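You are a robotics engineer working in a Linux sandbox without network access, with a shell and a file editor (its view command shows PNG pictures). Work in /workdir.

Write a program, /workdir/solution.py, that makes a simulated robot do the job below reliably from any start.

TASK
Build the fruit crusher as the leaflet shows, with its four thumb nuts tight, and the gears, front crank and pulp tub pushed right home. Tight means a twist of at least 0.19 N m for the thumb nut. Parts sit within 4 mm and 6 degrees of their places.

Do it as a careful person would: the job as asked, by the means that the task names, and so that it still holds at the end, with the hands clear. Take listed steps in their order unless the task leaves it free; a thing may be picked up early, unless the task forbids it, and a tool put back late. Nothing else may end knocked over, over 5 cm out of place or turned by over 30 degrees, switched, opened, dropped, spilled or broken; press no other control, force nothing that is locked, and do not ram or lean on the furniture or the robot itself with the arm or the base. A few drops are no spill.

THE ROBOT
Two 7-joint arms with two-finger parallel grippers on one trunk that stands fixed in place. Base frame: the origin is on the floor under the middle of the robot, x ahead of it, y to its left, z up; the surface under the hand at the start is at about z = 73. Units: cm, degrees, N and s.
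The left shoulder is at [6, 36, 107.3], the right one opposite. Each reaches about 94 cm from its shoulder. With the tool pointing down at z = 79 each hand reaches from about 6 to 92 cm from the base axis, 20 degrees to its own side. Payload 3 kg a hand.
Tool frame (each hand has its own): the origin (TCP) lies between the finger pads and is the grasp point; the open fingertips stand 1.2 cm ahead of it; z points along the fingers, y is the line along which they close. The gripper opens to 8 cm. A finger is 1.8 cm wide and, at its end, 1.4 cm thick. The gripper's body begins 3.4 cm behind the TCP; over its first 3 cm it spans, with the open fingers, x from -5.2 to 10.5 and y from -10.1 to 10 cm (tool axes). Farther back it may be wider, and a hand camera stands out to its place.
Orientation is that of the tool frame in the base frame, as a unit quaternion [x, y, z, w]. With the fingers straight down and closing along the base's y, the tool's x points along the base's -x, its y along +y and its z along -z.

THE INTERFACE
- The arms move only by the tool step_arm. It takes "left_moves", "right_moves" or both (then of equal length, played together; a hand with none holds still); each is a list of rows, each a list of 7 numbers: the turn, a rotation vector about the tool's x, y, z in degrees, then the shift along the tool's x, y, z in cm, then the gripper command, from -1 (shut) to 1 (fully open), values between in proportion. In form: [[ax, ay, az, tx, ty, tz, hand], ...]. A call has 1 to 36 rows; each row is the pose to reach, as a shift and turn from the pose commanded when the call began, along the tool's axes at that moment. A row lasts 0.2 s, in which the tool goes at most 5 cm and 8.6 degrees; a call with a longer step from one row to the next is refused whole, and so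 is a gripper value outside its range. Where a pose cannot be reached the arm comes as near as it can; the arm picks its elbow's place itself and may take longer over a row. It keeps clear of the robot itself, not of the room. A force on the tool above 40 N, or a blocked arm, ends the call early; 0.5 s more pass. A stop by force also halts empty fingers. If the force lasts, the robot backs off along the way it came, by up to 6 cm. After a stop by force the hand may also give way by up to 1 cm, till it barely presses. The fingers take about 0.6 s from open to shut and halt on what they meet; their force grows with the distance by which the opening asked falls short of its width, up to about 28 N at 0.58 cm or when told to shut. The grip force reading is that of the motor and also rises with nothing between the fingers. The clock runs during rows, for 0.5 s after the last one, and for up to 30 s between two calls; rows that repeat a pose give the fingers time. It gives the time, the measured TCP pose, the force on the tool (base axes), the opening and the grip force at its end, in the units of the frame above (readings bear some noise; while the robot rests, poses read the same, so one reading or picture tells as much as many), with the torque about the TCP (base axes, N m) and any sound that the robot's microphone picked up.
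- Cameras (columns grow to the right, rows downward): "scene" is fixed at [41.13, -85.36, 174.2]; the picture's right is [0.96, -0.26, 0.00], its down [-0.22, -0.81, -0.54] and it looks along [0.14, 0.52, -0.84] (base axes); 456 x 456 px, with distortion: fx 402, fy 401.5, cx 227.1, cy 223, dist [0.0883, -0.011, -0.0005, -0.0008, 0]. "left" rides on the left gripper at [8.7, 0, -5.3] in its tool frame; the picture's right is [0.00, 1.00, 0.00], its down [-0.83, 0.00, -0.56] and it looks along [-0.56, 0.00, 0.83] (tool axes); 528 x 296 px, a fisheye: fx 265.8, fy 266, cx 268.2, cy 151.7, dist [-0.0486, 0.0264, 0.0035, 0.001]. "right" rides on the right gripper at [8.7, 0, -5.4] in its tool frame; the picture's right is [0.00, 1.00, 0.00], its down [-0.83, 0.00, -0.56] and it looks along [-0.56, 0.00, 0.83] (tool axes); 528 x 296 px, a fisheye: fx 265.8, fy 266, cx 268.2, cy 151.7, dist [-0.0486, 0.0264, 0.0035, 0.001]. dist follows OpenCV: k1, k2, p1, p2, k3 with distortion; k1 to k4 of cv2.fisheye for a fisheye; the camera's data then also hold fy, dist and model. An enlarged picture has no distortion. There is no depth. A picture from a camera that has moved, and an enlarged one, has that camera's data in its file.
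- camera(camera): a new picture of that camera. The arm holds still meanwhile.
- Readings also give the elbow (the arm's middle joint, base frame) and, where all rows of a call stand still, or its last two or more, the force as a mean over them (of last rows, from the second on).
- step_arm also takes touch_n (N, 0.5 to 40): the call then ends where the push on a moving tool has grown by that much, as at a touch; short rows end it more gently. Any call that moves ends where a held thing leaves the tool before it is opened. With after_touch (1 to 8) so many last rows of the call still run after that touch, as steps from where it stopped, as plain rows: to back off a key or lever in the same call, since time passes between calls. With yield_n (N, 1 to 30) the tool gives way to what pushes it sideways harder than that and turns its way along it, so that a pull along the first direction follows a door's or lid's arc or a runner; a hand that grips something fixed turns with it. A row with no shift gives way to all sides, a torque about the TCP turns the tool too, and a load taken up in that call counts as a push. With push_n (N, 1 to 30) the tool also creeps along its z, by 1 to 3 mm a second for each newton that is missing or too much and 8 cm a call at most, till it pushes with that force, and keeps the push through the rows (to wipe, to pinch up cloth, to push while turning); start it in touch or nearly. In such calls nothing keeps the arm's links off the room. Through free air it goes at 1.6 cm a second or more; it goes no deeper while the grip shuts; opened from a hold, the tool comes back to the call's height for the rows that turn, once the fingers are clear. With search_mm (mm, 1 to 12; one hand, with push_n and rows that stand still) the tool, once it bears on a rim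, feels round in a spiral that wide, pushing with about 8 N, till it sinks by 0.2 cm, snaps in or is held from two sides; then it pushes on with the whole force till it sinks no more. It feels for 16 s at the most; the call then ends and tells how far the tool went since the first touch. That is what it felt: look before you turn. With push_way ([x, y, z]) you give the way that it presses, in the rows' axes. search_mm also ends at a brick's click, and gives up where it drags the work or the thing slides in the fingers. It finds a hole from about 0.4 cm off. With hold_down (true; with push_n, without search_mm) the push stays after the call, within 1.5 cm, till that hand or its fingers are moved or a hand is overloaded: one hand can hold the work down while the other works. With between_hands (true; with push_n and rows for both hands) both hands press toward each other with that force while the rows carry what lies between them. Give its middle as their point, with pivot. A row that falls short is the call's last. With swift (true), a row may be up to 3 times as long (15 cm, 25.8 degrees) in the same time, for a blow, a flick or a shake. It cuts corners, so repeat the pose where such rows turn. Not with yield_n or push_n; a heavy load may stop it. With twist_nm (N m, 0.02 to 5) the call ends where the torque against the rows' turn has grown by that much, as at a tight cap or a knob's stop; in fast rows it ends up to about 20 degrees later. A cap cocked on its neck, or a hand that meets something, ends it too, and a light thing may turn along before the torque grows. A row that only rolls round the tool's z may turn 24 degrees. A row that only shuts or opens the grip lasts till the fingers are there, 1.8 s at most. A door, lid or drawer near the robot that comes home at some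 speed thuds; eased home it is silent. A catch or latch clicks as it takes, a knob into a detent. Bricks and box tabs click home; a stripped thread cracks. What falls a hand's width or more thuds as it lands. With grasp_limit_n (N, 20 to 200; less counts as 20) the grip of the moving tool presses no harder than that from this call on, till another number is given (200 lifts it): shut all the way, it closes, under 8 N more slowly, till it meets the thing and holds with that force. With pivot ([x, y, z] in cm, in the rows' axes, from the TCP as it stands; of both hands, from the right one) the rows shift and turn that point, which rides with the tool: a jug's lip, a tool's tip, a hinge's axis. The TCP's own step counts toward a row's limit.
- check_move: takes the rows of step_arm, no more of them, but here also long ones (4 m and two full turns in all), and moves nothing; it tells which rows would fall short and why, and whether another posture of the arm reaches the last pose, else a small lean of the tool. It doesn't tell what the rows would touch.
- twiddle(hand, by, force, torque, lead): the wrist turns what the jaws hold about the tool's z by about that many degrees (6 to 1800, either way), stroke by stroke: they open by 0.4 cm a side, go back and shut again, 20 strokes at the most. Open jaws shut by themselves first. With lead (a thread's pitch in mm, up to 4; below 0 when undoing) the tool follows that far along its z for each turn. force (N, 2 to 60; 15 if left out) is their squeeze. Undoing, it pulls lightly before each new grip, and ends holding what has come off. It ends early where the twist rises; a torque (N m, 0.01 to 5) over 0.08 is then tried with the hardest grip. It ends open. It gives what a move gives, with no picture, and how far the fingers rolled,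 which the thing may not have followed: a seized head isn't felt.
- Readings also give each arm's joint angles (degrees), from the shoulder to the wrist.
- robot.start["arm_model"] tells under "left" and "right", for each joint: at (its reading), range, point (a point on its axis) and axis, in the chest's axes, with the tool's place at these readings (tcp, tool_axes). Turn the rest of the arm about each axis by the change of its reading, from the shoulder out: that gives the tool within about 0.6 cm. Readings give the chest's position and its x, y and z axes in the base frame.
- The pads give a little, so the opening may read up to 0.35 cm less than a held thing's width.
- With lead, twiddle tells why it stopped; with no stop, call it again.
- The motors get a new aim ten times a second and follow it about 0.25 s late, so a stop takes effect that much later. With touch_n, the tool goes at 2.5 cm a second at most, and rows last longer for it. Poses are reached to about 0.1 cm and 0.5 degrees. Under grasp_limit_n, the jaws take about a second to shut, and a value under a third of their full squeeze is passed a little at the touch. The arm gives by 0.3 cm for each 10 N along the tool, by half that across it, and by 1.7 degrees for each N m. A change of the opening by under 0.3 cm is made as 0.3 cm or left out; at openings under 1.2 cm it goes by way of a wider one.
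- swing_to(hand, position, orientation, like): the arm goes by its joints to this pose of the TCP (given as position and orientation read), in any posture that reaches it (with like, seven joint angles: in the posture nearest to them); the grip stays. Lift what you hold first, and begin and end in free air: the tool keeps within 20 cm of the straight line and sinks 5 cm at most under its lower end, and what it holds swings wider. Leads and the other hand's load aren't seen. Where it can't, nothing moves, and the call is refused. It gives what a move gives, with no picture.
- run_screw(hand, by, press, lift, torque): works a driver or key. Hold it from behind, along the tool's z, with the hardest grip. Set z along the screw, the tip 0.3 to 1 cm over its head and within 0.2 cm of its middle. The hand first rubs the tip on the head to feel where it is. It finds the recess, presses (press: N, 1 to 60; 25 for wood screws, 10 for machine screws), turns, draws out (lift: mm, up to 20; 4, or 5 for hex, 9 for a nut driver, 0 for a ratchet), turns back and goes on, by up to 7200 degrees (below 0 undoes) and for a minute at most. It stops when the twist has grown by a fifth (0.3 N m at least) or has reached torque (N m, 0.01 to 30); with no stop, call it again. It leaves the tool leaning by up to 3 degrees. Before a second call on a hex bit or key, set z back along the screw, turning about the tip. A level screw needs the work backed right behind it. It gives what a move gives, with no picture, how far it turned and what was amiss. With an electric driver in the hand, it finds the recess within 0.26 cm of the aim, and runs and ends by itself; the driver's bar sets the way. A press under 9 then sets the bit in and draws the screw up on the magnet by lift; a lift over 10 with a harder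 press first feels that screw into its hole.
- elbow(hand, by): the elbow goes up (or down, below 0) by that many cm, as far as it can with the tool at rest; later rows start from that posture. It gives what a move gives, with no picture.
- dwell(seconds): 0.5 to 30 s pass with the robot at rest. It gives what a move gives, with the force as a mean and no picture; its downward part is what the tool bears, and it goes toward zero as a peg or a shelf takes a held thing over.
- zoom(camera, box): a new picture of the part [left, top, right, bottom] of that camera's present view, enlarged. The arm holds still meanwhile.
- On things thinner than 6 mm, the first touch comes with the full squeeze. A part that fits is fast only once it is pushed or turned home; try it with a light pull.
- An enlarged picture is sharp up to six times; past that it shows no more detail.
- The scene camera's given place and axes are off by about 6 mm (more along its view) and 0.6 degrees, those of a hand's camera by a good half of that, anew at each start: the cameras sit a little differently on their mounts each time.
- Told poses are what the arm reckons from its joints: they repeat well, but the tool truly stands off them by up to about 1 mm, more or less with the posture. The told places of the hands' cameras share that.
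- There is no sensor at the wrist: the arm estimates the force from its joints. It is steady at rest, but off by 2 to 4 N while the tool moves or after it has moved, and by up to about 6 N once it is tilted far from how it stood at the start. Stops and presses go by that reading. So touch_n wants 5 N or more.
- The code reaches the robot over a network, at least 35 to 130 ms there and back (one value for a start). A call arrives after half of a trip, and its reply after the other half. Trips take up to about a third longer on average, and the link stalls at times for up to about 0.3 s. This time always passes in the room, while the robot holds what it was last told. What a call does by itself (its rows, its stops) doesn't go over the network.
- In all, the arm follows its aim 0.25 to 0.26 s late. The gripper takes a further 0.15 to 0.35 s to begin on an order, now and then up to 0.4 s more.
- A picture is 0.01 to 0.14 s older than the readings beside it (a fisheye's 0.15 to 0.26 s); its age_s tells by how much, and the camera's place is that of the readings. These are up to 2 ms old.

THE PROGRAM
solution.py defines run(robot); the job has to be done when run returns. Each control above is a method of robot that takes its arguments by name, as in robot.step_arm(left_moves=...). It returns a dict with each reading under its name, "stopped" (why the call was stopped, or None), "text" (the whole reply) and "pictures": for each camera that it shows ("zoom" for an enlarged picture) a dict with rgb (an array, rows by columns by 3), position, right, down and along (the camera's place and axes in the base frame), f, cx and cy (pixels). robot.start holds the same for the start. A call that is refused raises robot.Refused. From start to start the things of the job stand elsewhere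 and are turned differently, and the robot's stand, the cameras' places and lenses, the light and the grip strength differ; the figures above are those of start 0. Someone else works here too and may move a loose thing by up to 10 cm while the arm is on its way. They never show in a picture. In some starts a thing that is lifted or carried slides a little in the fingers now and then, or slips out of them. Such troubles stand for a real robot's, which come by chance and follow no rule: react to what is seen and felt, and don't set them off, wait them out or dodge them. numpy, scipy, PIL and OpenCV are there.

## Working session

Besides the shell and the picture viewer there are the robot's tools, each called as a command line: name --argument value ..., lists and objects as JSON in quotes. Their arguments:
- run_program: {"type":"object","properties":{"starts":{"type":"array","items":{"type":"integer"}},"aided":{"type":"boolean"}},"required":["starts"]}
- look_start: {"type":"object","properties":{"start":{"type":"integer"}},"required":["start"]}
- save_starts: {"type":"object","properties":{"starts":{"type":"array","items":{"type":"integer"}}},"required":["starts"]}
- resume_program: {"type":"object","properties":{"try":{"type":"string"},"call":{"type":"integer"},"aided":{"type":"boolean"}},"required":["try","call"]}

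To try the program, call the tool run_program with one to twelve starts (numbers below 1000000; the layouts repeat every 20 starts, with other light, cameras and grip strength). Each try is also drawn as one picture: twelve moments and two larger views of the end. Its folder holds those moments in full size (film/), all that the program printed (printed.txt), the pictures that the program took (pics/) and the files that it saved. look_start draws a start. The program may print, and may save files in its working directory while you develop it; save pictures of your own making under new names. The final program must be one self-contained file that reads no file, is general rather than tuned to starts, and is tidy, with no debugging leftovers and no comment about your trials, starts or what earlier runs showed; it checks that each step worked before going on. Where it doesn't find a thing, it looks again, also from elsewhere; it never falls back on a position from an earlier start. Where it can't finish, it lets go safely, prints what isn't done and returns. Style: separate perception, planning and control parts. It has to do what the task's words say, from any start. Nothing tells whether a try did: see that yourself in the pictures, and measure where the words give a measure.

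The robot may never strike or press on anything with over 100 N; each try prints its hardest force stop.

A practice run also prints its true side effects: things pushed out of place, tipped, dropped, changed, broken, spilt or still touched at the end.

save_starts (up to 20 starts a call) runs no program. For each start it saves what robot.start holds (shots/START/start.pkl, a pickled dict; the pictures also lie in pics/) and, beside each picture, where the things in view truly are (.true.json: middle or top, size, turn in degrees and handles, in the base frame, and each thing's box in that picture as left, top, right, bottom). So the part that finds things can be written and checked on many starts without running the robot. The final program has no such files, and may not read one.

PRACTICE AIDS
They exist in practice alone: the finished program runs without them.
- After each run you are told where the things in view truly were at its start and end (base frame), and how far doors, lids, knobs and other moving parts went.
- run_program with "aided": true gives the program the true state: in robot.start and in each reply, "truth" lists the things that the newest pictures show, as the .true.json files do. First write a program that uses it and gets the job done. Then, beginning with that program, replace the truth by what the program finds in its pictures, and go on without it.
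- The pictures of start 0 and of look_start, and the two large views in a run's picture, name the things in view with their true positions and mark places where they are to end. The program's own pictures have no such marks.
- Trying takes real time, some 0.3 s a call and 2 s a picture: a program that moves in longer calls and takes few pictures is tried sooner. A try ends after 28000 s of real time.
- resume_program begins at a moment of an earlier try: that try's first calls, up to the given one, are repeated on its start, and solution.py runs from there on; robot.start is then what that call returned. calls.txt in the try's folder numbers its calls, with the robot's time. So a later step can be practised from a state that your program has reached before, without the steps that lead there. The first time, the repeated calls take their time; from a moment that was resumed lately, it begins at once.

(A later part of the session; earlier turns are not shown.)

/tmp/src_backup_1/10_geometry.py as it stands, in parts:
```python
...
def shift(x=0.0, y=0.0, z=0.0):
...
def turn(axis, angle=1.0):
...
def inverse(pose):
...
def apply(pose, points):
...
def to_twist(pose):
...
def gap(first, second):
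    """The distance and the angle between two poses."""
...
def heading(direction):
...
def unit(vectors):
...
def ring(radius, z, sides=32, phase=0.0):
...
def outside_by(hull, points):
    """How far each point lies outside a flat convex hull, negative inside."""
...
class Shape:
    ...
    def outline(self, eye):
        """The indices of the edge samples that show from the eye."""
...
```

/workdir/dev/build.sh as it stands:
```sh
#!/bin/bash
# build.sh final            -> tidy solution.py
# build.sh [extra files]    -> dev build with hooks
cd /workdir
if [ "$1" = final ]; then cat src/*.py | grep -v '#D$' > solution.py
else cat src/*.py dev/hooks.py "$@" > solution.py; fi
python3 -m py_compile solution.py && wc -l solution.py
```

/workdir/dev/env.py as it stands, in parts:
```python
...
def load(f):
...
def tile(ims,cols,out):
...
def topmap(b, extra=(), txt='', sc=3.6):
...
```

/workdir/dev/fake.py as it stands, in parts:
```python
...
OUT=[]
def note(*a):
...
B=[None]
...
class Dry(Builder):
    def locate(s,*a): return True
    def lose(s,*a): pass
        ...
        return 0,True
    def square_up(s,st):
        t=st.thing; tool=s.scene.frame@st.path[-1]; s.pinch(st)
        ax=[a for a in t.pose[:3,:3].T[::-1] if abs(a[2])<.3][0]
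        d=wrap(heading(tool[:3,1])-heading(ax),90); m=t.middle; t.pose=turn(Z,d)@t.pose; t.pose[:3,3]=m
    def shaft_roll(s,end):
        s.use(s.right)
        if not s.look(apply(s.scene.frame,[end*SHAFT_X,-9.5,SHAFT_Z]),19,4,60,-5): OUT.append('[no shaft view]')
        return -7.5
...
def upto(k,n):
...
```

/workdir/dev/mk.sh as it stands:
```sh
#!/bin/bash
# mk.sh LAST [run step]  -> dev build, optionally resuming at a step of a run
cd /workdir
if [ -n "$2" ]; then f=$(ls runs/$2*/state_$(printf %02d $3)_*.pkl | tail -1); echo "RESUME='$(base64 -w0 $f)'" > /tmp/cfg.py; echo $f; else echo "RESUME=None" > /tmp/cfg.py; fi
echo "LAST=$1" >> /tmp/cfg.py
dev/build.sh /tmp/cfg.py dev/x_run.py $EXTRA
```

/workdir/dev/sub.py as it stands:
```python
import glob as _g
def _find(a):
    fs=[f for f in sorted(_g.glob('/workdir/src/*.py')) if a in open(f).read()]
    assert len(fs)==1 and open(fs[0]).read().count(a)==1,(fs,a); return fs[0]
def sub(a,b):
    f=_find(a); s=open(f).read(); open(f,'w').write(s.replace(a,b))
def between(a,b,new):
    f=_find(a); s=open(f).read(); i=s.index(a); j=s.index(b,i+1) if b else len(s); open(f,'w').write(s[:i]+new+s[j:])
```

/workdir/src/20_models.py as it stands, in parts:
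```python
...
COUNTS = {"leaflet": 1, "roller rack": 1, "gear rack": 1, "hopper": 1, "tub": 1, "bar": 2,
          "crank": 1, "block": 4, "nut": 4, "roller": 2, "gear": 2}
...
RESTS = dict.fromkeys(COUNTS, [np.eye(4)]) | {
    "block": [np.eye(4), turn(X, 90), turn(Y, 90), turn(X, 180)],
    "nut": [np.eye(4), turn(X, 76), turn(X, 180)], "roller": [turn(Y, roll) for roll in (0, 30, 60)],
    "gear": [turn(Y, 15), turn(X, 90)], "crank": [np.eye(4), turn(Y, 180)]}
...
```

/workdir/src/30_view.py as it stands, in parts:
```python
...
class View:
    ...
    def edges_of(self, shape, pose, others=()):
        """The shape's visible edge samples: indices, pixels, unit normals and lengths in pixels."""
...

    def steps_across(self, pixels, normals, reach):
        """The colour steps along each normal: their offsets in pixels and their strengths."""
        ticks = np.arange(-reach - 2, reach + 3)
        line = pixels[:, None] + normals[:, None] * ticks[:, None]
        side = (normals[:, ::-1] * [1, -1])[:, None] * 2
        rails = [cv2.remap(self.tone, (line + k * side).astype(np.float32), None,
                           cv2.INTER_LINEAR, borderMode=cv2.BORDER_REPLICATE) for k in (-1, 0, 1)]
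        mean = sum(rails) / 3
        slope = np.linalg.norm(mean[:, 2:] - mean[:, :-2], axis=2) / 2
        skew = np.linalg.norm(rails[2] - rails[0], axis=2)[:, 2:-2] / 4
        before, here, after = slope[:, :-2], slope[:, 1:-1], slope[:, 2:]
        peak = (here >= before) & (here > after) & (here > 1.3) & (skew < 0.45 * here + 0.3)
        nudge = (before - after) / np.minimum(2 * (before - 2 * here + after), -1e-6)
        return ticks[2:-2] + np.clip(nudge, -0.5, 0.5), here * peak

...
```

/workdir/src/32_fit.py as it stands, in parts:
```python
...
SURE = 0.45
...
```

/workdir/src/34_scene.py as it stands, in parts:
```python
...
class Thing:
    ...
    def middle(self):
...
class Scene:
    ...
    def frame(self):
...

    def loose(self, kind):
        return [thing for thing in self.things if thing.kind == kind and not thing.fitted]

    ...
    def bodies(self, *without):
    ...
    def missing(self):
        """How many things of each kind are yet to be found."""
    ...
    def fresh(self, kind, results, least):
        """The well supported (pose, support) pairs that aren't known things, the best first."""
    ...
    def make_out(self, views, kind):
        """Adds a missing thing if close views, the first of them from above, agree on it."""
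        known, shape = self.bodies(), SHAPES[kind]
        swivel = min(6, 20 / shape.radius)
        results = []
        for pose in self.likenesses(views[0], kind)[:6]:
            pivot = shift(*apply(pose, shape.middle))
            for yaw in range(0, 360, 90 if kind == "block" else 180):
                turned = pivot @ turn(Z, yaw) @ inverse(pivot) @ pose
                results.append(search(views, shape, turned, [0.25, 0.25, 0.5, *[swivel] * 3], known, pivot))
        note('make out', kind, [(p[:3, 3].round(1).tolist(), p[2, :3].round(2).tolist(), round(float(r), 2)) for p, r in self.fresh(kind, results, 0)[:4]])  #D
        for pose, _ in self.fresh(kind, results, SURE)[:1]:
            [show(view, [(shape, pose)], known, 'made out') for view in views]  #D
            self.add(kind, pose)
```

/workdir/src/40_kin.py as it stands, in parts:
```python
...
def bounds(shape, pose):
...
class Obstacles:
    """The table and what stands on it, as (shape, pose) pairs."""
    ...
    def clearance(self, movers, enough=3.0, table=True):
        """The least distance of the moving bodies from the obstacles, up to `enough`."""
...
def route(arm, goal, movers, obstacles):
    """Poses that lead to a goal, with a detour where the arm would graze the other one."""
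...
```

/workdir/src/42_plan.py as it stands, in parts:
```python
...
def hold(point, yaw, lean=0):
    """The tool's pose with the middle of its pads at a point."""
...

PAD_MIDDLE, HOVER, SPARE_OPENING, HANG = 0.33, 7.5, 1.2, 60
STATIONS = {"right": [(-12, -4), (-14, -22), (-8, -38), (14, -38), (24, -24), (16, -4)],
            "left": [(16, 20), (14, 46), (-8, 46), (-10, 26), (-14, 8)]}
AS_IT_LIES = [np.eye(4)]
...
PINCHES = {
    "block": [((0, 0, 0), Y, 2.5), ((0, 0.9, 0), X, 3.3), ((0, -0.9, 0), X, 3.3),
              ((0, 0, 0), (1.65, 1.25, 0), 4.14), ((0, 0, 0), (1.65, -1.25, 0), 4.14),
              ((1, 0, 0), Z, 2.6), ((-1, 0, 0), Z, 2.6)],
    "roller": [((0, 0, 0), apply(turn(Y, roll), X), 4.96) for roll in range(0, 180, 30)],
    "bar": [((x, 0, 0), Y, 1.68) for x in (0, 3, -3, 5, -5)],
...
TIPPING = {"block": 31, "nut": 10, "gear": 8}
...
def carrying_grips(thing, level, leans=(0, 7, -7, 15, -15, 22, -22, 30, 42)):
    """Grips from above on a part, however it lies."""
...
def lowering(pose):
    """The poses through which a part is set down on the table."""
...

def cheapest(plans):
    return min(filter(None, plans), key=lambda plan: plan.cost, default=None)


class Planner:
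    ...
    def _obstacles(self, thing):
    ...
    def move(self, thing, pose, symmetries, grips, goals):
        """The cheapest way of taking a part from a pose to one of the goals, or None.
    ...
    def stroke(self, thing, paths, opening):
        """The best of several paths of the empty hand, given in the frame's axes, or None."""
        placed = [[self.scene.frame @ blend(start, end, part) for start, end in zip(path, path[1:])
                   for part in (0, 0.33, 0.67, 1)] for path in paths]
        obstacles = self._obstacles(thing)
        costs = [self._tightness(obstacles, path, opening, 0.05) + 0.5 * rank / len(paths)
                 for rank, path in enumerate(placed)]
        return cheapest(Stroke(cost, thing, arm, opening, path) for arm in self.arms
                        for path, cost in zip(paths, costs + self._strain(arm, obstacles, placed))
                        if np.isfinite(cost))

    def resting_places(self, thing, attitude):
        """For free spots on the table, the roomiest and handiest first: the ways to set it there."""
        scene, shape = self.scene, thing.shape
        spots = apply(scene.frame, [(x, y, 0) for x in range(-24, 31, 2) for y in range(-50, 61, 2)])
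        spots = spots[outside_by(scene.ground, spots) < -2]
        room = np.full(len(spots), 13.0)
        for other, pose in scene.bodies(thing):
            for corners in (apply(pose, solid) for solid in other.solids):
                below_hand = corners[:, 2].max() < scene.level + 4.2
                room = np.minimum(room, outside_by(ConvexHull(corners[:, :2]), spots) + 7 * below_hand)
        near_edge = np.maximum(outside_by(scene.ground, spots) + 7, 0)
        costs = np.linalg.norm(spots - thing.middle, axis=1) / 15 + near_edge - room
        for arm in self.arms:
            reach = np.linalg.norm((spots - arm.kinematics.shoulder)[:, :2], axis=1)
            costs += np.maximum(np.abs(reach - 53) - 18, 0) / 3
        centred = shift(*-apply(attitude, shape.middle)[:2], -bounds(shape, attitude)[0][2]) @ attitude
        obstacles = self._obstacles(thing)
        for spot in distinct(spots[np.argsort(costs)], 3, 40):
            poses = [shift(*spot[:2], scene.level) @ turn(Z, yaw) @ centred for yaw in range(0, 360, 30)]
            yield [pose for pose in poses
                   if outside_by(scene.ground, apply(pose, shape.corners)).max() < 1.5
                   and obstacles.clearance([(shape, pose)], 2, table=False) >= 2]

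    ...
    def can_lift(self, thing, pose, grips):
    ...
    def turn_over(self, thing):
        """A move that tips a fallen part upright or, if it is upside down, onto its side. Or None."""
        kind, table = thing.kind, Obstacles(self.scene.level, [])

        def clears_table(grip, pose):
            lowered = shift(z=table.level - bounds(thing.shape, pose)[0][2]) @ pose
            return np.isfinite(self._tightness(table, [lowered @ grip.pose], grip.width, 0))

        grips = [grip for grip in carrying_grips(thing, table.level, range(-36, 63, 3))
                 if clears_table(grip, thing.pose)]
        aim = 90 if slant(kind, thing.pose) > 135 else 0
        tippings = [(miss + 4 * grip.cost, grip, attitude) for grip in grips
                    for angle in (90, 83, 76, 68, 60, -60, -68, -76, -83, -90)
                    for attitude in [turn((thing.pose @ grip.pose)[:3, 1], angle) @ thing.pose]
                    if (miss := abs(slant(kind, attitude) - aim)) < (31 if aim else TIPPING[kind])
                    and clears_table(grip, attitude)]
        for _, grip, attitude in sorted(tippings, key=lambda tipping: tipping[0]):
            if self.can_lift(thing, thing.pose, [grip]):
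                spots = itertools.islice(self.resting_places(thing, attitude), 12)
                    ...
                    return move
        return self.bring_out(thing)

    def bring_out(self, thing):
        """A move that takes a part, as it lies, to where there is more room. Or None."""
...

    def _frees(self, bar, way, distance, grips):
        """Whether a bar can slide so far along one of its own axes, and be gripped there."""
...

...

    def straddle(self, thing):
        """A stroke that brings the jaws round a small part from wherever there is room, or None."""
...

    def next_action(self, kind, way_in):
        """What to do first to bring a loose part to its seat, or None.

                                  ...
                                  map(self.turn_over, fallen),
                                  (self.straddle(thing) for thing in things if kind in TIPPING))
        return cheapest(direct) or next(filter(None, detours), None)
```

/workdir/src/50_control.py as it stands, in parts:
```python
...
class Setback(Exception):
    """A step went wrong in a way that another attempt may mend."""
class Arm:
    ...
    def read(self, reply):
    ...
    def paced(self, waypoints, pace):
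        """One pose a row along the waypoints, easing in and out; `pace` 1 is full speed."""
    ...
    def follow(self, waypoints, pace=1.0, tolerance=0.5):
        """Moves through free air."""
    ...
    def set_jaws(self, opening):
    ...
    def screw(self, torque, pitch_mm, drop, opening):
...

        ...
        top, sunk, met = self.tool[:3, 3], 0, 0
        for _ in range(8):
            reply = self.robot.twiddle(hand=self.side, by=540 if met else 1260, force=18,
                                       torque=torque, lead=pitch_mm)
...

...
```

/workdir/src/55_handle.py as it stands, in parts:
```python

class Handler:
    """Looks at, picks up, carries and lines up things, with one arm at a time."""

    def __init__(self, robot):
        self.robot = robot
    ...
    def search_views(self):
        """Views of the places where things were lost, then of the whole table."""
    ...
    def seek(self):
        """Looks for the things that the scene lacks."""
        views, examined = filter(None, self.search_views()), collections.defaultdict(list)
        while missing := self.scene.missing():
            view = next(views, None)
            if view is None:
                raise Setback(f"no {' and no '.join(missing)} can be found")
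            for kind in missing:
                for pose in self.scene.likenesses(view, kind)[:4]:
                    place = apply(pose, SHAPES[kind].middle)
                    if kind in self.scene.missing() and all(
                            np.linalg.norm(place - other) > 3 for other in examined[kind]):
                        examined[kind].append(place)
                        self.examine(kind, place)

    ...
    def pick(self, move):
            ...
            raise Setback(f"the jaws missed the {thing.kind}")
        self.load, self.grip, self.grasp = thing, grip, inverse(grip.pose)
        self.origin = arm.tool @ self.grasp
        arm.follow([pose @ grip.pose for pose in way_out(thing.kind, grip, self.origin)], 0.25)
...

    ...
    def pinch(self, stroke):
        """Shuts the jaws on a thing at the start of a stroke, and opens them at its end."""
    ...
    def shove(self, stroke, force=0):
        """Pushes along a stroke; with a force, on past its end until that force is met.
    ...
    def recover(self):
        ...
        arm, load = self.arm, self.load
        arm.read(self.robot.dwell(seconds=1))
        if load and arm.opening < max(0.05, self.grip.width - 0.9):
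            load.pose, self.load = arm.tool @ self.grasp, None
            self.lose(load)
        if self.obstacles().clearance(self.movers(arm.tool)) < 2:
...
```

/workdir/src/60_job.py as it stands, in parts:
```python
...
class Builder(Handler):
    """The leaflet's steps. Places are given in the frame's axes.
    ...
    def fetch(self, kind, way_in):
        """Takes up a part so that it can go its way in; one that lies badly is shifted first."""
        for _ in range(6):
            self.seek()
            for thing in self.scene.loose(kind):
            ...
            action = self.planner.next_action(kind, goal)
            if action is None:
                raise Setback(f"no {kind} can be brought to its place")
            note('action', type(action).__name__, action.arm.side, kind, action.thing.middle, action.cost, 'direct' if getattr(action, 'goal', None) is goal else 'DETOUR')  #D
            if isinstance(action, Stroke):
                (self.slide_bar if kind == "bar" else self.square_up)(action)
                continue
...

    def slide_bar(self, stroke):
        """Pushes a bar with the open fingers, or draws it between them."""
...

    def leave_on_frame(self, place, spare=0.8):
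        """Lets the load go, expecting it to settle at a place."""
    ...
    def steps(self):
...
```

```bash
cd /workdir && cp -r src /tmp/src_bak6 && python3 - <<'E'
exec(open('dev/sub.py').read())
sub('''        self.load, self.grip, self.grasp = thing, grip, inverse(grip.pose)
''','''        if thing.kind in LIGHT_PARTS:
            arm.set_jaws(arm.opening - 0.22)
        self.load, self.grip, self.grasp = thing, grip, inverse(grip.pose)
''')
sub('''        arm.read(self.robot.dwell(seconds=1))
        if load and arm.opening''','''        arm.read(self.robot.dwell(seconds=1))
        if load:
            arm.set_jaws(0)
        if load and arm.opening''')
sub('''

class Handler:
''','''

LIGHT_PARTS = ("block", "nut")  # A hard squeeze would flick these away, should they slip.


class Handler:
''')
# exposure
sub('''    def steps_across(self''','''    def exposure(self, shape, pose, others):
        """The share of a body's outline that is in the picture and not hidden."""
        whole = shape.outline(apply(inverse(pose), self.eye))
        return len(self.edges_of(shape, pose, others)[0]) / max(1, len(whole))

    def steps_across(self''')
sub('''        for pose, _ in self.fresh(kind, results, SURE)[:1]:
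''','''        results = [(pose, rating * min(1, 2 * max(view.exposure(shape, pose, known) for view in views)))
                   for pose, rating in results]
        for pose, _ in self.fresh(kind, results, SURE)[:1]:
''')
sub('''                raise Setback(f"no {' and no '.join(missing)} can be found")
            for kind in missing:
''','''                raise Setback(f"no {' and no '.join(missing)} can be found")
            for thing in self.scene.loose(*PINCHES):
                if view.exposure(thing.shape, thing.pose, self.scene.bodies(thing)) > 0.8 and thing not in checked:
                    checked.append(thing)
                    self.locate(thing, view)
            for kind in self.scene.missing():
''')
sub('''        views, examined = filter(None, self.search_views()), collections.defaultdict(list)
''','''        views, checked, examined = filter(None, self.search_views()), [], collections.defaultdict(list)
''')
sub('''    def loose(self, kind):
        return [thing for thing in self.things if thing.kind == kind and not thing.fitted]''','''    def loose(self, *kinds):
        return [thing for thing in self.things if thing.kind in kinds and not thing.fitted]''')
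between('''    def bring_out(self, thing):''','''    def _frees(''','''    def bring_out(self, thing, neighbour=None):
        """A move that takes a part, as it lies, to more room or away from a neighbour. Or None."""
        grips = carrying_grips(thing, self.scene.level)
        if not self.can_lift(thing, thing.pose, grips):
            return None
        for poses in itertools.islice(self.resting_places(thing, thing.pose), 20):
            if neighbour:
                poses = [pose for pose in poses if spacing(neighbour, thing.shape, pose) >= ELBOW_ROOM]
            else:
                poses = [pose for pose in poses if min(np.divide(gap(pose, thing.pose), (4, 45))) > 1]
            if move := self.move(thing, thing.pose, AS_IT_LIES, grips, list(map(lowering, poses))):
                return move
        return None

    def make_room(self, thing):
        """A move that takes away the nearest of the loose parts round a thing, or None."""
        near = {other: distance for other in self.scene.loose("block", "nut", "bar", "crank", "hopper", "tub")
                if other is not thing and (distance := spacing(thing, other.shape, other.pose)) < ELBOW_ROOM}
        return next(filter(None, (self.bring_out(other, thing) for other in sorted(near, key=near.get))), None)

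''')
sub('''def cheapest(plans):''','''def spacing(thing, shape, pose):
    """How far a body is from a thing, up to ELBOW_ROOM. One lower than the hand counts as farther."""
    low, high = bounds(shape, pose)
    distance = Obstacles(0, [(shape, pose)]).clearance([(thing.shape, thing.pose)], ELBOW_ROOM, table=False)
    return distance + 5 * (high[2] - low[2] < 4.2)


def cheapest(plans):''')
sub('''PAD_MIDDLE, HOVER, SPARE_OPENING, HANG = 0.33, 7.5, 1.2, 60
''','''PAD_MIDDLE, HOVER, SPARE_OPENING, HANG, ELBOW_ROOM = 0.33, 7.5, 1.2, 60, 8
''')
sub('''                                  (self.straddle(thing) for thing in things if kind in TIPPING))
''','''                                  (self.straddle(thing) for thing in things if kind in TIPPING),
                                  map(self.make_room, things))
''')
sub('''            if action is None:
                raise''','''            if action is None:
                for thing in self.scene.loose(kind):
                    self.lose(thing)
                raise''')
E
cat > dev/t_fallen2.py <<'E'
__name__='x'
exec(open('/workdir/dev/fake.py').read())
seed=int(sys.argv[1]); rng=np.random.default_rng(seed)
def place(b,t,att):
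    ob=Obstacles(b.scene.level,b.scene.bodies(t))
    while True:
        p=b.scene.frame@shift(rng.uniform(-20,20),rng.uniform(-30,35))@turn(Z,rng.uniform(0,360))@shift(z=-bounds(t.shape,att)[0][2])@att
        if not(ob.clearance([(t.shape,p)],1,False)>0.1 and np.abs(apply(inverse(b.scene.frame),p[:3,3])[:2]).max()>11): continue
        d=apply(turn(Z,rng.uniform(0,360)),X)*0.15
        for _ in range(70):
            q=shift(*d)@p
            if ob.clearance([(t.shape,q)],1,False)<0.03:
                if (inverse(b.scene.frame)@p)[0,3]>-24: return p
                break
            p=q
ims=[]
for k in rng.choice(20,int(sys.argv[2]),replace=False):
  for n,kind,atts in ((4,'block',RESTS['block']),(12,'nut',RESTS['nut'])):
    b=upto(k,n)
    for ai,att in enumerate(atts):
        B[0]=b; b.extra=[]
        saved=[(t,t.pose,t.fitted) for t in b.scene.things]; sa=[(a,a.tool,a.joints) for a in (b.left,b.right)]; arm=b.arm
        t=b.scene.loose(kind)[0]
        t.pose=p=place(b,t,att); OUT.clear(); name,f,*a=b.steps()[n]; t0=time.time(); im=topmap(b,[(t.shape,p,(255,0,255))],f'{k} {kind} {ai}')
        st=pickle.dumps((k,n,kind,p))
        try: f(*a)
        except Setback as e:
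            OUT.append(f'FAIL({e})'); b.load=None; ims.append(im); open(f'/tmp/case_{seed}_{k}_{kind}{ai}.pkl','wb').write(st)
        near=min((o for o,_,_ in saved if o is not t),key=lambda o:Obstacles(0,[(o.shape,dict((x,y) for x,y,_ in saved)[o])]).clearance([(t.shape,p)],3,False))
        print(k,kind,ai,apply(inverse(b.scene.frame),p[:3,3]).round(0),near.kind,f'{time.time()-t0:.0f}s',','.join(OUT),flush=True)
        for t,p,fi in saved: t.pose,t.fitted=p,fi
        for a,tl,j in sa: a.tool,a.joints=tl,j
        b.arm=arm
if ims: tile(ims,3,f'/tmp/fails_{seed}.png')
E
(timeout 560 python3 dev/t_fallen2.py 1 5 > /tmp/f1.txt 2>&1 &) ; timeout 560 python3 dev/t_fallen2.py 2 5 > /tmp/f2.txt 2>&1; sleep 5; cat /tmp/f1.txt /tmp/f2.txt
```

```text
8 block 0 [-10. -35.   1.] gear rack 1s R1.9>,R7.9
8 block 1 [21. -2.  1.] leaflet 7s R2.0>,R2.6~,R5.5~,(14),R4.3
8 block 2 [  7. -12.   2.] frame 1s R5.6~,(14),R-0.2
8 block 3 [-11. -12.   1.] frame 2s R5.8~,(104),R5.0~,(14),R5.5
8 nut 0 [10. 16.  2.] tub 1s L0.7
8 nut 1 [-13.   6.   1.] frame 1s FAIL(no nut can be brought to its place)
8 nut 2 [21. -8.  2.] leaflet 13s FAIL(no nut can be brought to its place)
0 block 0 [-17.  19.   1.] nut 5s L4.1~,R-0.1
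0 block 1 [-4. 24.  1.] tub 4s R2.9~,[hit -0.0@2/7],R5.6~,(14),R0.1
0 block 2 [-13.  35.   2.] nut 1s R4.9~,(14),R-0.1
0 block 3 [-2. 27.  1.] tub 54s R2.3>,R2.3>,R2.3>,R2.3>,R2.3>,R2.3>,FAIL(the block can't be taken up the right way)
0 nut 0 [ 16. -15.   2.] leaflet 1s FAIL(no nut can be brought to its place)
0 nut 1 [ 18. -27.   1.] leaflet 7s R2.5>,[unreach 3/14],R2.5>,R2.5>,R2.5>,R2.5>,R2.5>,FAIL(the nut can't be taken up the right way)
0 nut 2 [ -4. -25.   2.] roller rack 3s R6.7~,[jump j1 60],(104),R3.9~,R-0.8
13 block 0 [ 20. -30.   1.] leaflet 1s R1.4>,R12.3
13 block 1 [-16. -14.   1.] bar 5s R3.1~,R5.6~,(14),R2.2
13 block 2 [-6. 15.  2.] tub 5s L1.0>,L1.9~,L5.6~,(14),R2.1
13 block 3 [-13.  10.   1.] frame 3s L7.3~,(104),L5.4~,(30),R2.2
13 nut 0 [-7. 29.  2.] tub 8s R1.3>,R1.3>,R1.3>,R1.3>,R1.3>,R1.3>,FAIL(the nut can't be taken up the right way)
13 nut 1 [-12.   9.   1.] frame 10s L1.3~,L1.8>,L1.8>,L1.8>,L1.8>,L1.8>,FAIL(the nut can't be taken up the right way)
13 nut 2 [-10.  27.   2.] tub 92s R1.3>,R1.3>,R1.3>,R1.3>,R1.3>,R1.3>,FAIL(the nut can't be taken up the right way)
18 block 0 [ 15. -21.   1.] roller rack 6s R4.8~,R2.0
18 block 1 [ -4. -11.   1.] frame 5s R3.4~,R4.8~,(22),R2.1
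18 block 2 [-6. 21.  2.] tub 2s L4.6~,(22),R1.7
18 block 3 [-3. 12.  1.] frame 9s L6.1~,(120),R6.0~,(14),R2.1
5 block 0 [  8. -12.   1.] frame 6s R4.2~,R-1.2
5 block 1 [-4. 12.  1.] frame 8s R1.3~,L0.4>,L5.3~,(14),L2.4
5 block 2 [-18. -21.   2.] crank 5s L3.2~,L1.2~,L5.3~,(14),L0.8
5 block 3 [ 1. 22.  1.] tub 3s R6.7~,(104),R5.3~,(14),L0.4
5 nut 0 [12. -6.  2.] frame 1s FAIL(no nut can be brought to its place)
5 nut 1 [ -6. -12.   1.] frame 8s R1.3>,R1.3>,R1.3>,R1.3>,R1.3>,R1.3>,FAIL(the nut can't be taken up the right way)
5 nut 2 [16. 17.  2.] tub 13s L5.3~,(120),L4.0~,L-0.3
1 block 0 [-19. -21.   1.] bar 0s R7.1
1 block 1 [19. 12.  1.] tub 8s L1.6~,R2.4~,R5.4~,(14),R5.8
1 block 2 [12. 26.  2.] tub 5s L2.5>,L3.5~,R3.9~,(14),R0.3
1 block 3 [ -4. -26.   1.] roller rack 3s R4.9~,[jump j5 61],(112),L4.4~,(14),R5.5
1 nut 0 [ 19. -25.   2.] leaflet 13s R3.4~,L-0.3
1 nut 1 [ 12. -11.   1.] frame 7s R1.6>,R1.6>,R1.6>,R1.6>,R1.6>,R1.6>,FAIL(the nut can't be taken up the right way)
1 nut 2 [11. 33.  2.] hopper 23s L2.1~,L4.8~,(104),L2.3~,R4.1~,R3.2~,L2.5~,FAIL(the nut can't be taken up the right way)
13 block 0 [-17.  17.   1.] bar 0s R3.9
13 block 1 [ -5. -24.   1.] roller rack 5s R1.1>,R6.9~,(30),R2.2
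13 block 2 [13. -0.  2.] frame 3s R3.6~,R5.4~,(14),R2.2
13 block 3 [-4. 16.  1.] tub 57s L1.7>,L1.7>,L1.7>,L1.7>,L1.7>,L1.7>,FAIL(the block can't be taken up the right way)
13 nut 0 [-12.  -6.   2.] frame 1s FAIL(no nut can be brought to its place)
13 nut 1 [  2. -11.   1.] frame 1s FAIL(no nut can be brought to its place)
13 nut 2 [12.  0.  2.] frame 8s R5.1~,(112),L1.9~,L1.3~,R5.4~,R-1.4
4 block 0 [ -2. -20.   1.] bar 0s R6.7
4 block 1 [-1. 12.  1.] frame 7s L1.7>,L2.3~,R4.7~,(14),R0.4
4 block 2 [-15. -11.   2.] bar 4s R1.9~,R5.5~,(14),R-0.4
4 block 3 [-16. -22.   1.] crank 2s L5.5~,(104),L4.3~,(14),R0.8
4 nut 0 [ -6. -11.   2.] frame 2s FAIL(no nut can be brought to its place)
4 nut 1 [ 5. 11.  1.] frame 9s L1.4~,L2.2>,L2.2>,L2.2>,L2.2>,L2.2>,FAIL(the nut can't be taken up the right way)
4 nut 2 [ -8. -11.   2.] frame 5s R5.2~,(104),R4.5~,(8),R0.2
8 block 0 [13.  3.  1.] frame 0s FAIL(no block can be brought to its place)
8 block 1 [ -1. -12.   1.] frame 3s R0.6>,R5.3~,(14),R4.4
8 block 2 [ 5. 27.  2.] tub 3s L2.8~,L4.9~,(14),R-1.5
8 block 3 [-10. -12.   1.] frame 2s R4.5~,(104),R5.4~,(14),R6.4
8 nut 0 [  7. -27.   2.] roller rack 1s R5.1
8 nut 1 [ -6. -15.   1.] crank 4s R3.0~,R4.3~,R-1.5
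8 nut 2 [ -2. -24.   2.] roller rack 5s R5.2~,(112),R4.0~,R3.4
```

```bash
cd /workdir && python3 - <<'E'
exec(open('dev/sub.py').read())
between('''    def resting_places(self''','''        centred = shift(''','''    def _unhandiness(self, thing, spots):
        """For spots to which a thing may go, a cost for being cramped, near the edge or far off."""
        scene = self.scene
        room = np.full(len(spots), 13.0)
        for other, pose in scene.bodies(thing):
            for corners in (apply(pose, solid) for solid in other.solids):
                below_hand = corners[:, 2].max() < scene.level + BELOW_HAND
                room = np.minimum(room, outside_by(ConvexHull(corners[:, :2]), spots) + 7 * below_hand)
        near_edge = np.maximum(outside_by(scene.ground, spots) + 7, 0)
        costs = np.linalg.norm(spots - thing.middle, axis=1) / 15 + near_edge - room
        for arm in self.arms:
            reach = np.linalg.norm((spots - arm.kinematics.shoulder)[:, :2], axis=1)
            costs += np.maximum(np.abs(reach - 53) - 18, 0) / 3
        return costs

    def resting_places(self, thing, attitude):
        """For free spots on the table, the roomiest and handiest first: the ways to set it there."""
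        scene, shape = self.scene, thing.shape
        spots = apply(scene.frame, [(x, y, 0) for x in range(-24, 31, 2) for y in range(-50, 61, 2)])
        spots = spots[outside_by(scene.ground, spots) < -2]
        costs = self._unhandiness(thing, spots)
''')
sub('''(high[2] - low[2] < 4.2)''','''(high[2] - low[2] < BELOW_HAND)''')
sub('''PAD_MIDDLE, HOVER, SPARE_OPENING, HANG, ELBOW_ROOM = 0.33, 7.5, 1.2, 60, 8
''','''PAD_MIDDLE, HOVER, SPARE_OPENING, HANG = 0.33, 7.5, 1.2, 60
ELBOW_ROOM, BELOW_HAND = 8, 4.2
''')
sub('''for part in (0, 0.33, 0.67, 1)] for path in paths]''','''for part in np.linspace(0, 1, 4 + int(gap(start, end)[0] / 8))] for path in paths]''')
between('''    def straddle(self''','''    def next_action(''','''    def nudge(self, thing):
        """A stroke of the shut fingers that pushes a small part to a handier spot, or None."""
        scene, shape, obstacles = self.scene, thing.shape, self._obstacles(thing)
        spots = thing.middle + np.vstack([ring(distance, 0, 36) for distance in (3, 6, 9, 13, 18)])
        spots = spots[outside_by(scene.ground, spots) < max(-2, outside_by(scene.ground, thing.middle))]
        gains = self._unhandiness(thing, thing.middle[None]) - self._unhandiness(thing, spots)
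        grazing = obstacles.clearance([(shape, thing.pose)], 0, table=False) - 0.15
        for spot in spots[np.argsort(-gains)[:np.sum(gains > 0.7)]]:
            push = spot - thing.middle
            swept = [(shape, shift(*part * push) @ thing.pose) for part in np.linspace(0.1, 1.1, 11)]
            if obstacles.clearance(swept, 0, table=False) > grazing:
                behind = thing.middle - (shape.radius + 2) * unit(push)
                behind[2] = bounds(shape, thing.pose)[0][2] + 1.4
                tools = [hold(behind, heading(push) + yaw + skew, lean) for skew in (0, 25, -25)
                         for lean in (0, 15, -15, 30, -30, 45) for yaw in range(0, 360, 90)]
                paths = [inverse(scene.frame) @ [tool @ shift(z=-HOVER), tool, shift(*push + unit(push)) @ tool]
                         for tool in tools]
                if stroke := self.stroke(thing, paths, 0):
                    return stroke
        return None

''')
sub('''(self.straddle(thing) for thing in things if kind in TIPPING),''','''(self.nudge(thing) for thing in things if thing.shape.radius < 7),''')
between('''    def slide_bar(self''','''    def leave_on_frame(''','''    def slide_part(self, stroke):
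        """Draws a part between the fingers or pushes it. Only a bar is sure to go straight."""
        thing = stroke.thing
        start, end = (self.scene.frame @ pose for pose in stroke.path[1:])
        way = (end - start)[:3, 3]
        if 0 < stroke.opening < 8:
            self.pinch(stroke)
        else:
            way -= (0.4 + self.shove(stroke)[0]) * unit(way)
        thing.pose = shift(*way) @ thing.pose
        (self.locate if thing.kind == "bar" else self.lose)(thing)

''')
sub('''(self.slide_bar if kind == "bar" else self.square_up)(action)''','''self.slide_part(action)''')
sub('''        for _ in range(6):
            self.seek()''','''        for _ in range(8):
            self.seek()''')
E
(timeout 570 python3 dev/t_fallen2.py 1 5 > /tmp/f1.txt 2>&1 &) ; timeout 570 python3 dev/t_fallen2.py 2 5 > /tmp/f2.txt 2>&1; sleep 2; cat /tmp/f1.txt /tmp/f2.txt | grep -E '>|FAIL|Error|line'; wc -l /tmp/f?.txt
```

```text
  34 /tmp/f1.txt
  35 /tmp/f2.txt
  69 totalgrep: (standard input): binary file matches
```

```bash
cd /workdir && sleep 20; cat /tmp/f1.txt /tmp/f2.txt | tr -d '\000' | grep -aE '>|FAIL|Error|line'
```

```text
8 block 0 [-10. -35.   1.] gear rack 19s FAIL(no block can be brought to its place)
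8 block 1 [21. -2.  1.] leaflet 19s FAIL(no block can be brought to its place)
8 nut 1 [-13.   6.   1.] frame 25s FAIL(no nut can be brought to its place)
8 nut 2 [21. -8.  2.] leaflet 30s FAIL(no nut can be brought to its place)
0 block 3 [-2. 27.  1.] tub 32s FAIL(no block can be brought to its place)
0 nut 0 [ 16. -15.   2.] leaflet 16s FAIL(no nut can be brought to its place)
0 nut 1 [ 18. -27.   1.] leaflet 14s FAIL(no nut can be brought to its place)
13 block 0 [ 20. -30.   1.] leaflet 4s R3.0>,sR3.0,R7.8
13 block 2 [-6. 15.  2.] tub 4s L1.8>,sL1.8,L5.9~,(14),R2.2
13 nut 1 [-12.   9.   1.] frame 37s L1.3~,FAIL(no nut can be brought to its place)
18 nut 0 [-12.  -9.   2.] frame 25s FAIL(no nut can be brought to its place)
18 nut 1 [15. 23.  1.] tub 14s L1.8>,sL1.8,L3.4~,R4.9~,[unreach 2/17],L-0.7
7 nut 1 [-11.  22.   1.] tub 4s R2.0>,sR2.0,R4.0~,[det none -2],[shoulder -1.8],R-2.8
7 nut 1 [-11.  22.   1.] tub 6s L1.2>,L3.2~,L4.5~,R-3.2
5 block 1 [-4. 12.  1.] frame 24s R1.3~,FAIL(no block can be brought to its place)
5 nut 0 [12. -6.  2.] frame 17s FAIL(no nut can be brought to its place)
5 nut 1 [ -6. -12.   1.] frame 18s FAIL(no nut can be brought to its place)
1 nut 1 [ 12. -11.   1.] frame 8s FAIL(no nut can be brought to its place)
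1 nut 2 [11. 33.  2.] hopper 37s L2.1~,L4.8~,(104),L2.3~,R4.1~,R3.2~,L2.5~,L3.1~,L2.6~,FAIL(the nut can't be taken up the right way)
13 block 1 [ -5. -24.   1.] roller rack 11s R2.2>,sR2.2,R3.4~,L4.7~,(30),R4.7
13 block 3 [-5. 16.  1.] tub 15s L1.8>,sL1.8,R4.3~,(104),R4.2~,(22),R2.2
13 nut 0 [-12.  -6.   2.] frame 18s FAIL(no nut can be brought to its place)
13 nut 1 [  2. -11.   1.] frame 23s FAIL(no nut can be brought to its place)
4 block 1 [-1. 12.  1.] frame 27s L1.5~,FAIL(no block can be brought to its place)
4 nut 0 [ -6. -11.   2.] frame 17s FAIL(no nut can be brought to its place)
4 nut 1 [ 5. 11.  1.] frame 23s L1.4~,FAIL(no nut can be brought to its place)
8 block 0 [13.  3.  1.] frame 6s FAIL(no block can be brought to its place)
8 block 1 [ -1. -12.   1.] frame 9s R0.4>,sR0.4,R5.6~,(7),R4.5
```

```bash
cd /workdir && ls /tmp/case_* | wc -l && python3 - <<'E'
exec(open('dev/sub.py').read())
between('''    def nudge(self''','''    def next_action(''','''    def _ways_out(self, thing):
        """The free straight slides that take a part to a handier spot, the best first."""
        ground, obstacles = self.scene.ground, self._obstacles(thing)
        spots = thing.middle + np.vstack([ring(distance, 0, 36) for distance in (3, 6, 9, 13, 18, 24)])
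        spots = spots[outside_by(ground, spots) < max(-2, outside_by(ground, thing.middle))]
        gains = self._unhandiness(thing, thing.middle[None]) - self._unhandiness(thing, spots)
        grazing = obstacles.clearance([(thing.shape, thing.pose)], 0, table=False) - 0.15
        for slide in spots[np.argsort(-gains)[:np.sum(gains > 0)]] - thing.middle:
            swept = [(thing.shape, shift(*part * slide) @ thing.pose) for part in np.linspace(0.1, 1.1, 11)]
            if obstacles.clearance(swept, 0, table=False) > grazing:
                yield slide

    def drag_out(self, thing):
        """A stroke that pinches a small part any way it can and drags it to more room, or None."""
        back, opening = inverse(self.scene.frame), 2 * thing.shape.radius + 0.3
        point = [*thing.middle[:2], max(bounds(thing.shape, thing.pose)[1][2] - 0.7, self.scene.level + 1.3)]
        tools = [hold(point, yaw, lean) for lean in (0, 15, -15, 30, -30, 45) for yaw in range(0, 360, 10)]
        tools = [tool for tool in tools if self.stroke(thing, [back @ [tool @ shift(z=-HOVER), tool]], opening)]
        for slide in self._ways_out(thing) if tools else ():
            paths = [back @ [tool @ shift(z=-HOVER), tool, shift(*slide + 0.1 * Z) @ tool] for tool in tools]
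            if stroke := self.stroke(thing, paths, opening):
                return stroke
        return None

    def nudge(self, thing):
        """A stroke of the shut fingers that pushes a small part to more room, or None."""
        scene, shape = self.scene, thing.shape
        low, high = bounds(shape, thing.pose)
        for push in self._ways_out(thing):
            reach = ((thing.middle - apply(thing.pose, shape.corners)) @ unit(push)).max()
            tools = [hold([*(thing.middle - (reach + 1.4 + yaw % 180 / 130) * unit(push))[:2], z], heading(push) + yaw, lean)
                     for z in (low[2] + 1.4, high[2] + 0.3)
                     for lean in (0, 15, -15, 30, -30, 45) for yaw in range(0, 360, 90)]
            paths = [inverse(scene.frame) @ [tool @ shift(z=-HOVER), tool, shift(*push + unit(push)) @ tool]
                     for tool in tools]
            if stroke := self.stroke(thing, paths, 0):
                return stroke
        return None

''')
E
cat > dev/t_cases.py <<'E'
__name__='x'
exec(open('/workdir/dev/fake.py').read())
cache={}
fs=sorted(glob.glob('/tmp/case_*.pkl'),key=lambda f:pickle.load(open(f,'rb'))[:2]); h=len(fs)//2
ims=[]
for f in (fs[:h] if sys.argv[1]=='0' else fs[h:]):
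    k,n,kind,p=pickle.load(open(f,'rb'))
    if (k,n) not in cache: cache[k,n]=upto(k,n)
    b=cache[k,n]; B[0]=b; t=b.scene.loose(kind)[0]; t.pose=p; out=[]
    for fn in ('drag_out','nudge','make_room'):
        if not hasattr(b.planner,fn): continue
        t0=time.time(); s=getattr(b.planner,fn)(t)
        out.append(f"{fn}:{(np.round((s.path[2]-s.path[1])[:2,3]) if fn!='make_room' else s.thing.kind) if s else None} {time.time()-t0:.0f}s")
    print(f[10:-4],apply(inverse(b.scene.frame),p[:3,3]).round(0),*out,flush=True)
E
(timeout 570 python3 dev/t_cases.py 0 > /tmp/f1.txt 2>&1 &) ; timeout 570 python3 dev/t_cases.py 1 > /tmp/f2.txt 2>&1; sleep 2; cat /tmp/f1.txt /tmp/f2.txt
```

```text
23
1_0_block3 [-2. 27.  1.] drag_out:[-4. 12.] 4s nudge:None 19s make_room:None 0s
1_0_nut0 [ 16. -15.   2.] drag_out:None 4s nudge:None 13s make_room:None 0s
1_0_nut1 [ 18. -27.   1.] drag_out:[-10.   8.] 4s nudge:[-7. 12.] 3s make_room:None 0s
2_1_nut1 [ 12. -11.   1.] drag_out:[-3. -8.] 5s nudge:None 7s make_room:None 0s
2_1_nut2 [12. 33.  2.] drag_out:None 4s nudge:None 11s make_room:hopper 1s
2_4_block1 [-1. 12.  1.] drag_out:[-6.  2.] 5s nudge:None 7s make_room:tub 0s
2_4_nut0 [ -6. -11.   2.] drag_out:[-4. -8.] 5s nudge:None 13s make_room:None 0s
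2_4_nut1 [ 5. 11.  1.] drag_out:None 4s nudge:[-25.  -0.] 4s make_room:tub 1s
2_5_block1 [-4. 12.  1.] drag_out:None 4s nudge:None 6s make_room:tub 0s
2_5_nut0 [12. -6.  2.] drag_out:None 4s nudge:None 11s make_room:None 0s
2_5_nut1 [ -6. -12.   1.] drag_out:[-7. -6.] 4s nudge:[-10.   0.] 2s make_room:None 0s
2_8_block0 [13.  3.  1.] drag_out:None 4s nudge:None 8s make_room:None 0s
1_8_block0 [-10. -35.   1.] drag_out:[-4. 12.] 5s nudge:[-5. 13.] 0s make_room:None 0s
1_8_block1 [21. -2.  1.] drag_out:[-4. 12.] 4s nudge:[-3. -6.] 9s make_room:None 0s
1_8_nut2 [21. -8.  2.] drag_out:None 4s nudge:[-0. 14.] 13s make_room:None 0s
1_8_nut1 [-13.   6.   1.] drag_out:None 5s nudge:None 20s make_room:None 0s
2_13_block3 [-5. 16.  1.] drag_out:[-12.  21.] 5s nudge:[16. 10.] 3s make_room:tub 1s
1_13_nut0 [-7. 29.  2.] drag_out:[-14. -12.] 7s nudge:None 15s make_room:tub 1s
2_13_nut0 [-12.  -6.   2.] drag_out:None 4s nudge:None 14s make_room:None 0s
2_13_nut1 [  2. -11.   1.] drag_out:None 4s nudge:None 15s make_room:None 0s
1_13_nut1 [-12.   8.   1.] drag_out:[-5.  4.] 4s nudge:[-7. -1.] 3s make_room:tub 1s
1_13_nut2 [-10.  27.   2.] drag_out:[-5.  8.] 4s nudge:None 14s make_room:tub 1s
1_18_nut0 [-12.  -9.   2.] drag_out:None 4s nudge:[-0. -7.] 4s make_room:None 0s
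```

```bash
cd /workdir && python3 - <<'E'
exec(open('dev/sub.py').read())
between('''        for _, grip, attitude in sorted(tippings''','''    def _frees(''','''        tippings.sort(key=lambda tipping: tipping[0])
        for _, grip, attitude in tippings:
            if self.can_lift(thing, thing.pose, [grip]):
                spots = itertools.islice(self.resting_places(thing, attitude), 12)
                goals = [lowering(pose) for poses in spots for pose in poses]
                if move := self.move(thing, thing.pose, AS_IT_LIES, [grip], goals):
                    return move
        grips = [grip for _, grip, _ in tippings]
        return self.bring_out(thing, lambda pose: self.can_lift(thing, pose, grips))

    def bring_out(self, thing, suits):
        """A move that takes a part, as it lies, to a pose that suits. Or None."""
        grips = carrying_grips(thing, self.scene.level)
        if not self.can_lift(thing, thing.pose, grips):
            return None
        for poses in itertools.islice(self.resting_places(thing, thing.pose), 20):
            goals = [lowering(pose) for pose in poses if gap(pose, thing.pose)[0] > 2 and suits(pose)]
            if move := self.move(thing, thing.pose, AS_IT_LIES, grips, goals):
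                return move
        return None

    def make_room(self, thing):
        """A move that takes away the nearest of the loose parts round a thing, or None."""
        obstacles = Obstacles(self.scene.level, [(thing.shape, thing.pose)])

        def spacing(other, pose):
            below_hand = bounds(other.shape, pose)[1][2] < obstacles.level + BELOW_HAND
            return obstacles.clearance([(other.shape, pose)], ELBOW_ROOM, table=False) + 5 * below_hand

        others = self.scene.loose("block", "nut", "bar", "crank", "hopper", "tub")
        moves = (self.bring_out(other, lambda pose: spacing(other, pose) >= ELBOW_ROOM)
                 for other in sorted(others, key=lambda other: spacing(other, other.pose))
                 if other is not thing and spacing(other, other.pose) < ELBOW_ROOM)
        return next(filter(None, moves), None)

''')
between('''    def _ways_out(self''','''    def next_action(''','''    def _free_slides(self, thing):
        """The free straight slides that take a part to a handier spot, the best first."""
        ground, obstacles = self.scene.ground, self._obstacles(thing)
        spots = thing.middle + np.vstack([ring(distance, 0, 36) for distance in (3, 6, 9, 13, 18, 24)])
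        spots = spots[outside_by(ground, spots) < max(-2, outside_by(ground, thing.middle))]
        gains = self._unhandiness(thing, thing.middle[None]) - self._unhandiness(thing, spots)
        grazing = obstacles.clearance([(thing.shape, thing.pose)], 0, table=False) - 0.15
        for slide in spots[np.argsort(-gains)[:np.sum(gains > 0.2)]] - thing.middle:
            swept = [(thing.shape, shift(*part * slide) @ thing.pose) for part in np.linspace(0.1, 1.1, 11)]
            if obstacles.clearance(swept, 0, table=False) > grazing:
                yield slide

    def _slide_by(self, thing, tools, slide, opening):
        """The best stroke that comes down to one of the tool poses and moves on by `slide`, or None."""
        paths = [[tool @ shift(z=-HOVER), tool, shift(*slide) @ tool] for tool in tools]
        return self.stroke(thing, inverse(self.scene.frame) @ paths, opening)

    def drag_out(self, thing):
        """A stroke that pinches a small part any way it can and drags it to more room, or None."""
        top, opening = bounds(thing.shape, thing.pose)[1][2], 2 * thing.shape.radius + 0.3
        point = [*thing.middle[:2], max(top - 0.7, self.scene.level + 1.3)]
        tools = [hold(point, yaw, lean) for lean in SLIDING_LEANS for yaw in range(0, 360, 10)]
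        tools = [tool for tool in tools if self._slide_by(thing, [tool], 0 * Z, opening)]
        strokes = (self._slide_by(thing, tools, slide + 0.1 * Z, opening)
                   for slide in self._free_slides(thing) if tools)
        return next(filter(None, strokes), None)

    def nudge(self, thing):
        """A stroke of the shut fingers that pushes a small part to more room, or None."""
        low, high = bounds(thing.shape, thing.pose)
        for slide in self._free_slides(thing):
            way = unit(slide)
            behind = thing.middle - ((thing.middle - apply(thing.pose, thing.shape.corners)) @ way).max() * way
            tools = [hold([*(behind - berth * way)[:2], z], heading(way) + yaw, lean)
                     for z in (low[2] + 1.4, high[2] + 0.3) for lean in SLIDING_LEANS
                     for yaw, berth in ((0, 1.4), (180, 1.4), (90, 2.2), (270, 2.2))]
            if stroke := self._slide_by(thing, tools, slide + way / 2, 0):
                return stroke
        return None

''')
sub('''ELBOW_ROOM, BELOW_HAND = 8, 4.2
''','''ELBOW_ROOM, BELOW_HAND, SLIDING_LEANS = 8, 4.2, (0, 12, -12, 22, -22, 32, 45)
''')
sub('''                                  (self.nudge(thing) for thing in things if thing.shape.radius < 7),
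                                  map(self.make_room, things))
''','''                                  (self.drag_out(thing) for thing in things if kind in TIPPING),
                                  map(self.make_room, things),
                                  (self.nudge(thing) for thing in things if kind in (*TIPPING, "crank")))
''')
import re
s=open('dev/fake.py').read()
i=s.index('    def square_up'); j=s.index('    def shaft_roll')
open('dev/fake.py','w').write(s[:i]+s[j:])
E
rm /tmp/case_*
(timeout 575 python3 dev/t_fallen2.py 1 5 > /tmp/g1.txt 2>&1 &) ; timeout 575 python3 dev/t_fallen2.py 2 5 > /tmp/g2.txt 2>&1; cat /tmp/g1.txt /tmp/g2.txt | grep -aE '>|FAIL|Error|line'; wc -l /tmp/g?.txt
```

```text
8 block 0 [-10. -35.   1.] gear rack 6s R1.8>,R4.9
8 block 1 [21. -2.  1.] leaflet 12s R2.3>,L1.8~,L5.1~,(14),R-0.2
8 nut 1 [-13.   6.   1.] frame 26s FAIL(no nut can be brought to its place)
8 nut 2 [21. -8.  2.] leaflet 34s R2.1>,sR2.1,L4.2~,(104),L4.8~,R-3.2
0 block 3 [-2. 27.  1.] tub 16s L1.8>,L3.7~,(104),R3.9~,(30),R-0.4
0 nut 0 [ 16. -15.   2.] leaflet 39s R2.9>,sR2.9,FAIL(no nut can be brought to its place)
0 nut 1 [ 18. -27.   1.] leaflet 7s R1.7>,R5.9~,(8),R0.6
13 block 0 [ 20. -30.   1.] leaflet 6s R1.6>,R6.3
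13 block 2 [-6. 15.  2.] tub 9s L0.7>,L4.4~,(14),R2.2
13 nut 0 [-7. 29.  2.] tub 15s R1.3>,R1.2
13 nut 1 [-12.   8.   1.] frame 13s L1.5>,R1.8~,L5.3~,(8),R-1.4
13 nut 2 [-10.  27.   2.] tub 26s R2.0>,R5.1~,(104),R3.9~,R-1.4
18 nut 0 [-12. -10.   2.] frame 16s R1.9>,sR1.9,L10.5
18 nut 1 [14. 23.  1.] tub 10s R0.2>,L5.5~,(8),R3.2
7 nut 1 [-11.  22.   1.] tub 13s L1.3>,L1.2~,L5.5~,(8),R-0.2
5 block 1 [-4. 12.  1.] frame 16s R1.3~,L0.1>,L5.1~,(14),L0.4
5 nut 0 [12. -6.  2.] frame 19s FAIL(no nut can be brought to its place)
5 nut 1 [ -6. -12.   1.] frame 8s R1.2>,L5.7~,(8),R-0.5
1 block 1 [19. 12.  1.] tub 22s R3.0>,R3.4>,[hit -0.1@3/5],R1.9~,[hit -0.1@1/12],L5.4~,(14),L1.2
1 block 2 [12. 26.  2.] tub 11s L2.9>,L2.3~,L5.4~,(14),R-0.4
1 nut 1 [ 12. -12.   1.] frame 8s R1.9>,R6.2~,(8),L-0.3
13 block 1 [ -5. -24.   1.] roller rack 32s R1.8>,R1.9>,R1.8>,R4.4~,R5.8~,(22),R1.6
13 block 3 [-5. 16.  1.] tub 18s L1.8>,R6.4~,(104),R5.7~,(14),R2.1
13 nut 0 [-12.  -6.   2.] frame 23s FAIL(no nut can be brought to its place)
13 nut 1 [  2. -11.   1.] frame 27s FAIL(no nut can be brought to its place)
4 block 1 [-1. 12.  1.] frame 16s L1.8>,L1.4~,R4.8~,(14),R0.9
4 nut 0 [ -6. -11.   2.] frame 8s R1.5>,R4.3
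4 nut 1 [ 5. 11.  1.] frame 17s L1.4~,L1.7>,R4.7~,R4.3
8 block 0 [13.  3.  1.] frame 15s FAIL(no block can be brought to its place)
8 block 1 [ -1. -12.   1.] frame 10s R1.1>,R5.6~,(7),R4.5
  34 /tmp/g1.txt
  35 /tmp/g2.txt
  69 total
```

```bash
cd /workdir && cat > dev/x_stress.py <<'E'

# dev only: the program drops parts by itself, to exercise the recovery
_P = dict(block=.5, roller=.12, bar=.25, nut=.5, gear=.4, crank=.5, hopper=.5, tub=.5)
_S = dict(armed=False, rng=None)
_attempt0, _travel0 = Builder.attempt, Handler.travel
def _attempt(self, name, step, *where):
    if _S['rng'] is None: _S['rng'] = np.random.default_rng(int(np.asarray(self.robot.start['pictures']['left']['rgb']).astype(int).sum()))
    _S['armed'] = name != 'clear'
    ok = _attempt0(self, name, step, *where)
    if not ok and name.split()[-1] in ('nut', 'gear', 'crank', 'down', 'hopper'):
        print('SKIPPED', name); note('SKIPPED', name)
        for kind, n in self.scene.missing().items(): COUNTS[kind] -= n
        _attempt0(self, 'clear', self.stand_clear)
        return True
    return ok
def _travel(self, goal):
    if self.load and _S['armed']:
        _S['armed'] = False
        if _S['rng'].random() < _P[self.load.kind]:
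            arm = self.arm
            rows = arm.paced(route(arm, goal, self.movers, self.obstacles())[:-1], 0.6)
            run_ = np.cumsum([gap(a, b)[0] for a, b in zip([arm.tool] + rows, rows)])
            k = int(np.searchsorted(run_, _S['rng'].uniform(0, min(45, run_[-1]))))
            if k > 8: arm.follow(rows[:k - 6], 0.6, 3); rows = rows[k - 6:]; k = 6
            moves = [[*np.roll(to_twist(inverse(arm.tool) @ p), 3).tolist(), (arm.jaws if i < k - 1 else self.grip.width + 0.7) / 4 - 1] for i, p in enumerate(rows[:k + 3])]
            arm.jaws = self.grip.width + 0.7
            arm.read(self.robot.step_arm(**{arm.side + '_moves': moves}))
            note('OWN DROP', self.load.kind, arm.tool[:3, 3])
            raise Setback('own drop')
    _travel0(self, goal)
Builder.attempt, Handler.travel = _attempt, _travel
ATTEMPTS = 5
E
EXTRA=dev/x_stress.py dev/mk.sh 18
```

```text
2597 solution.py
```

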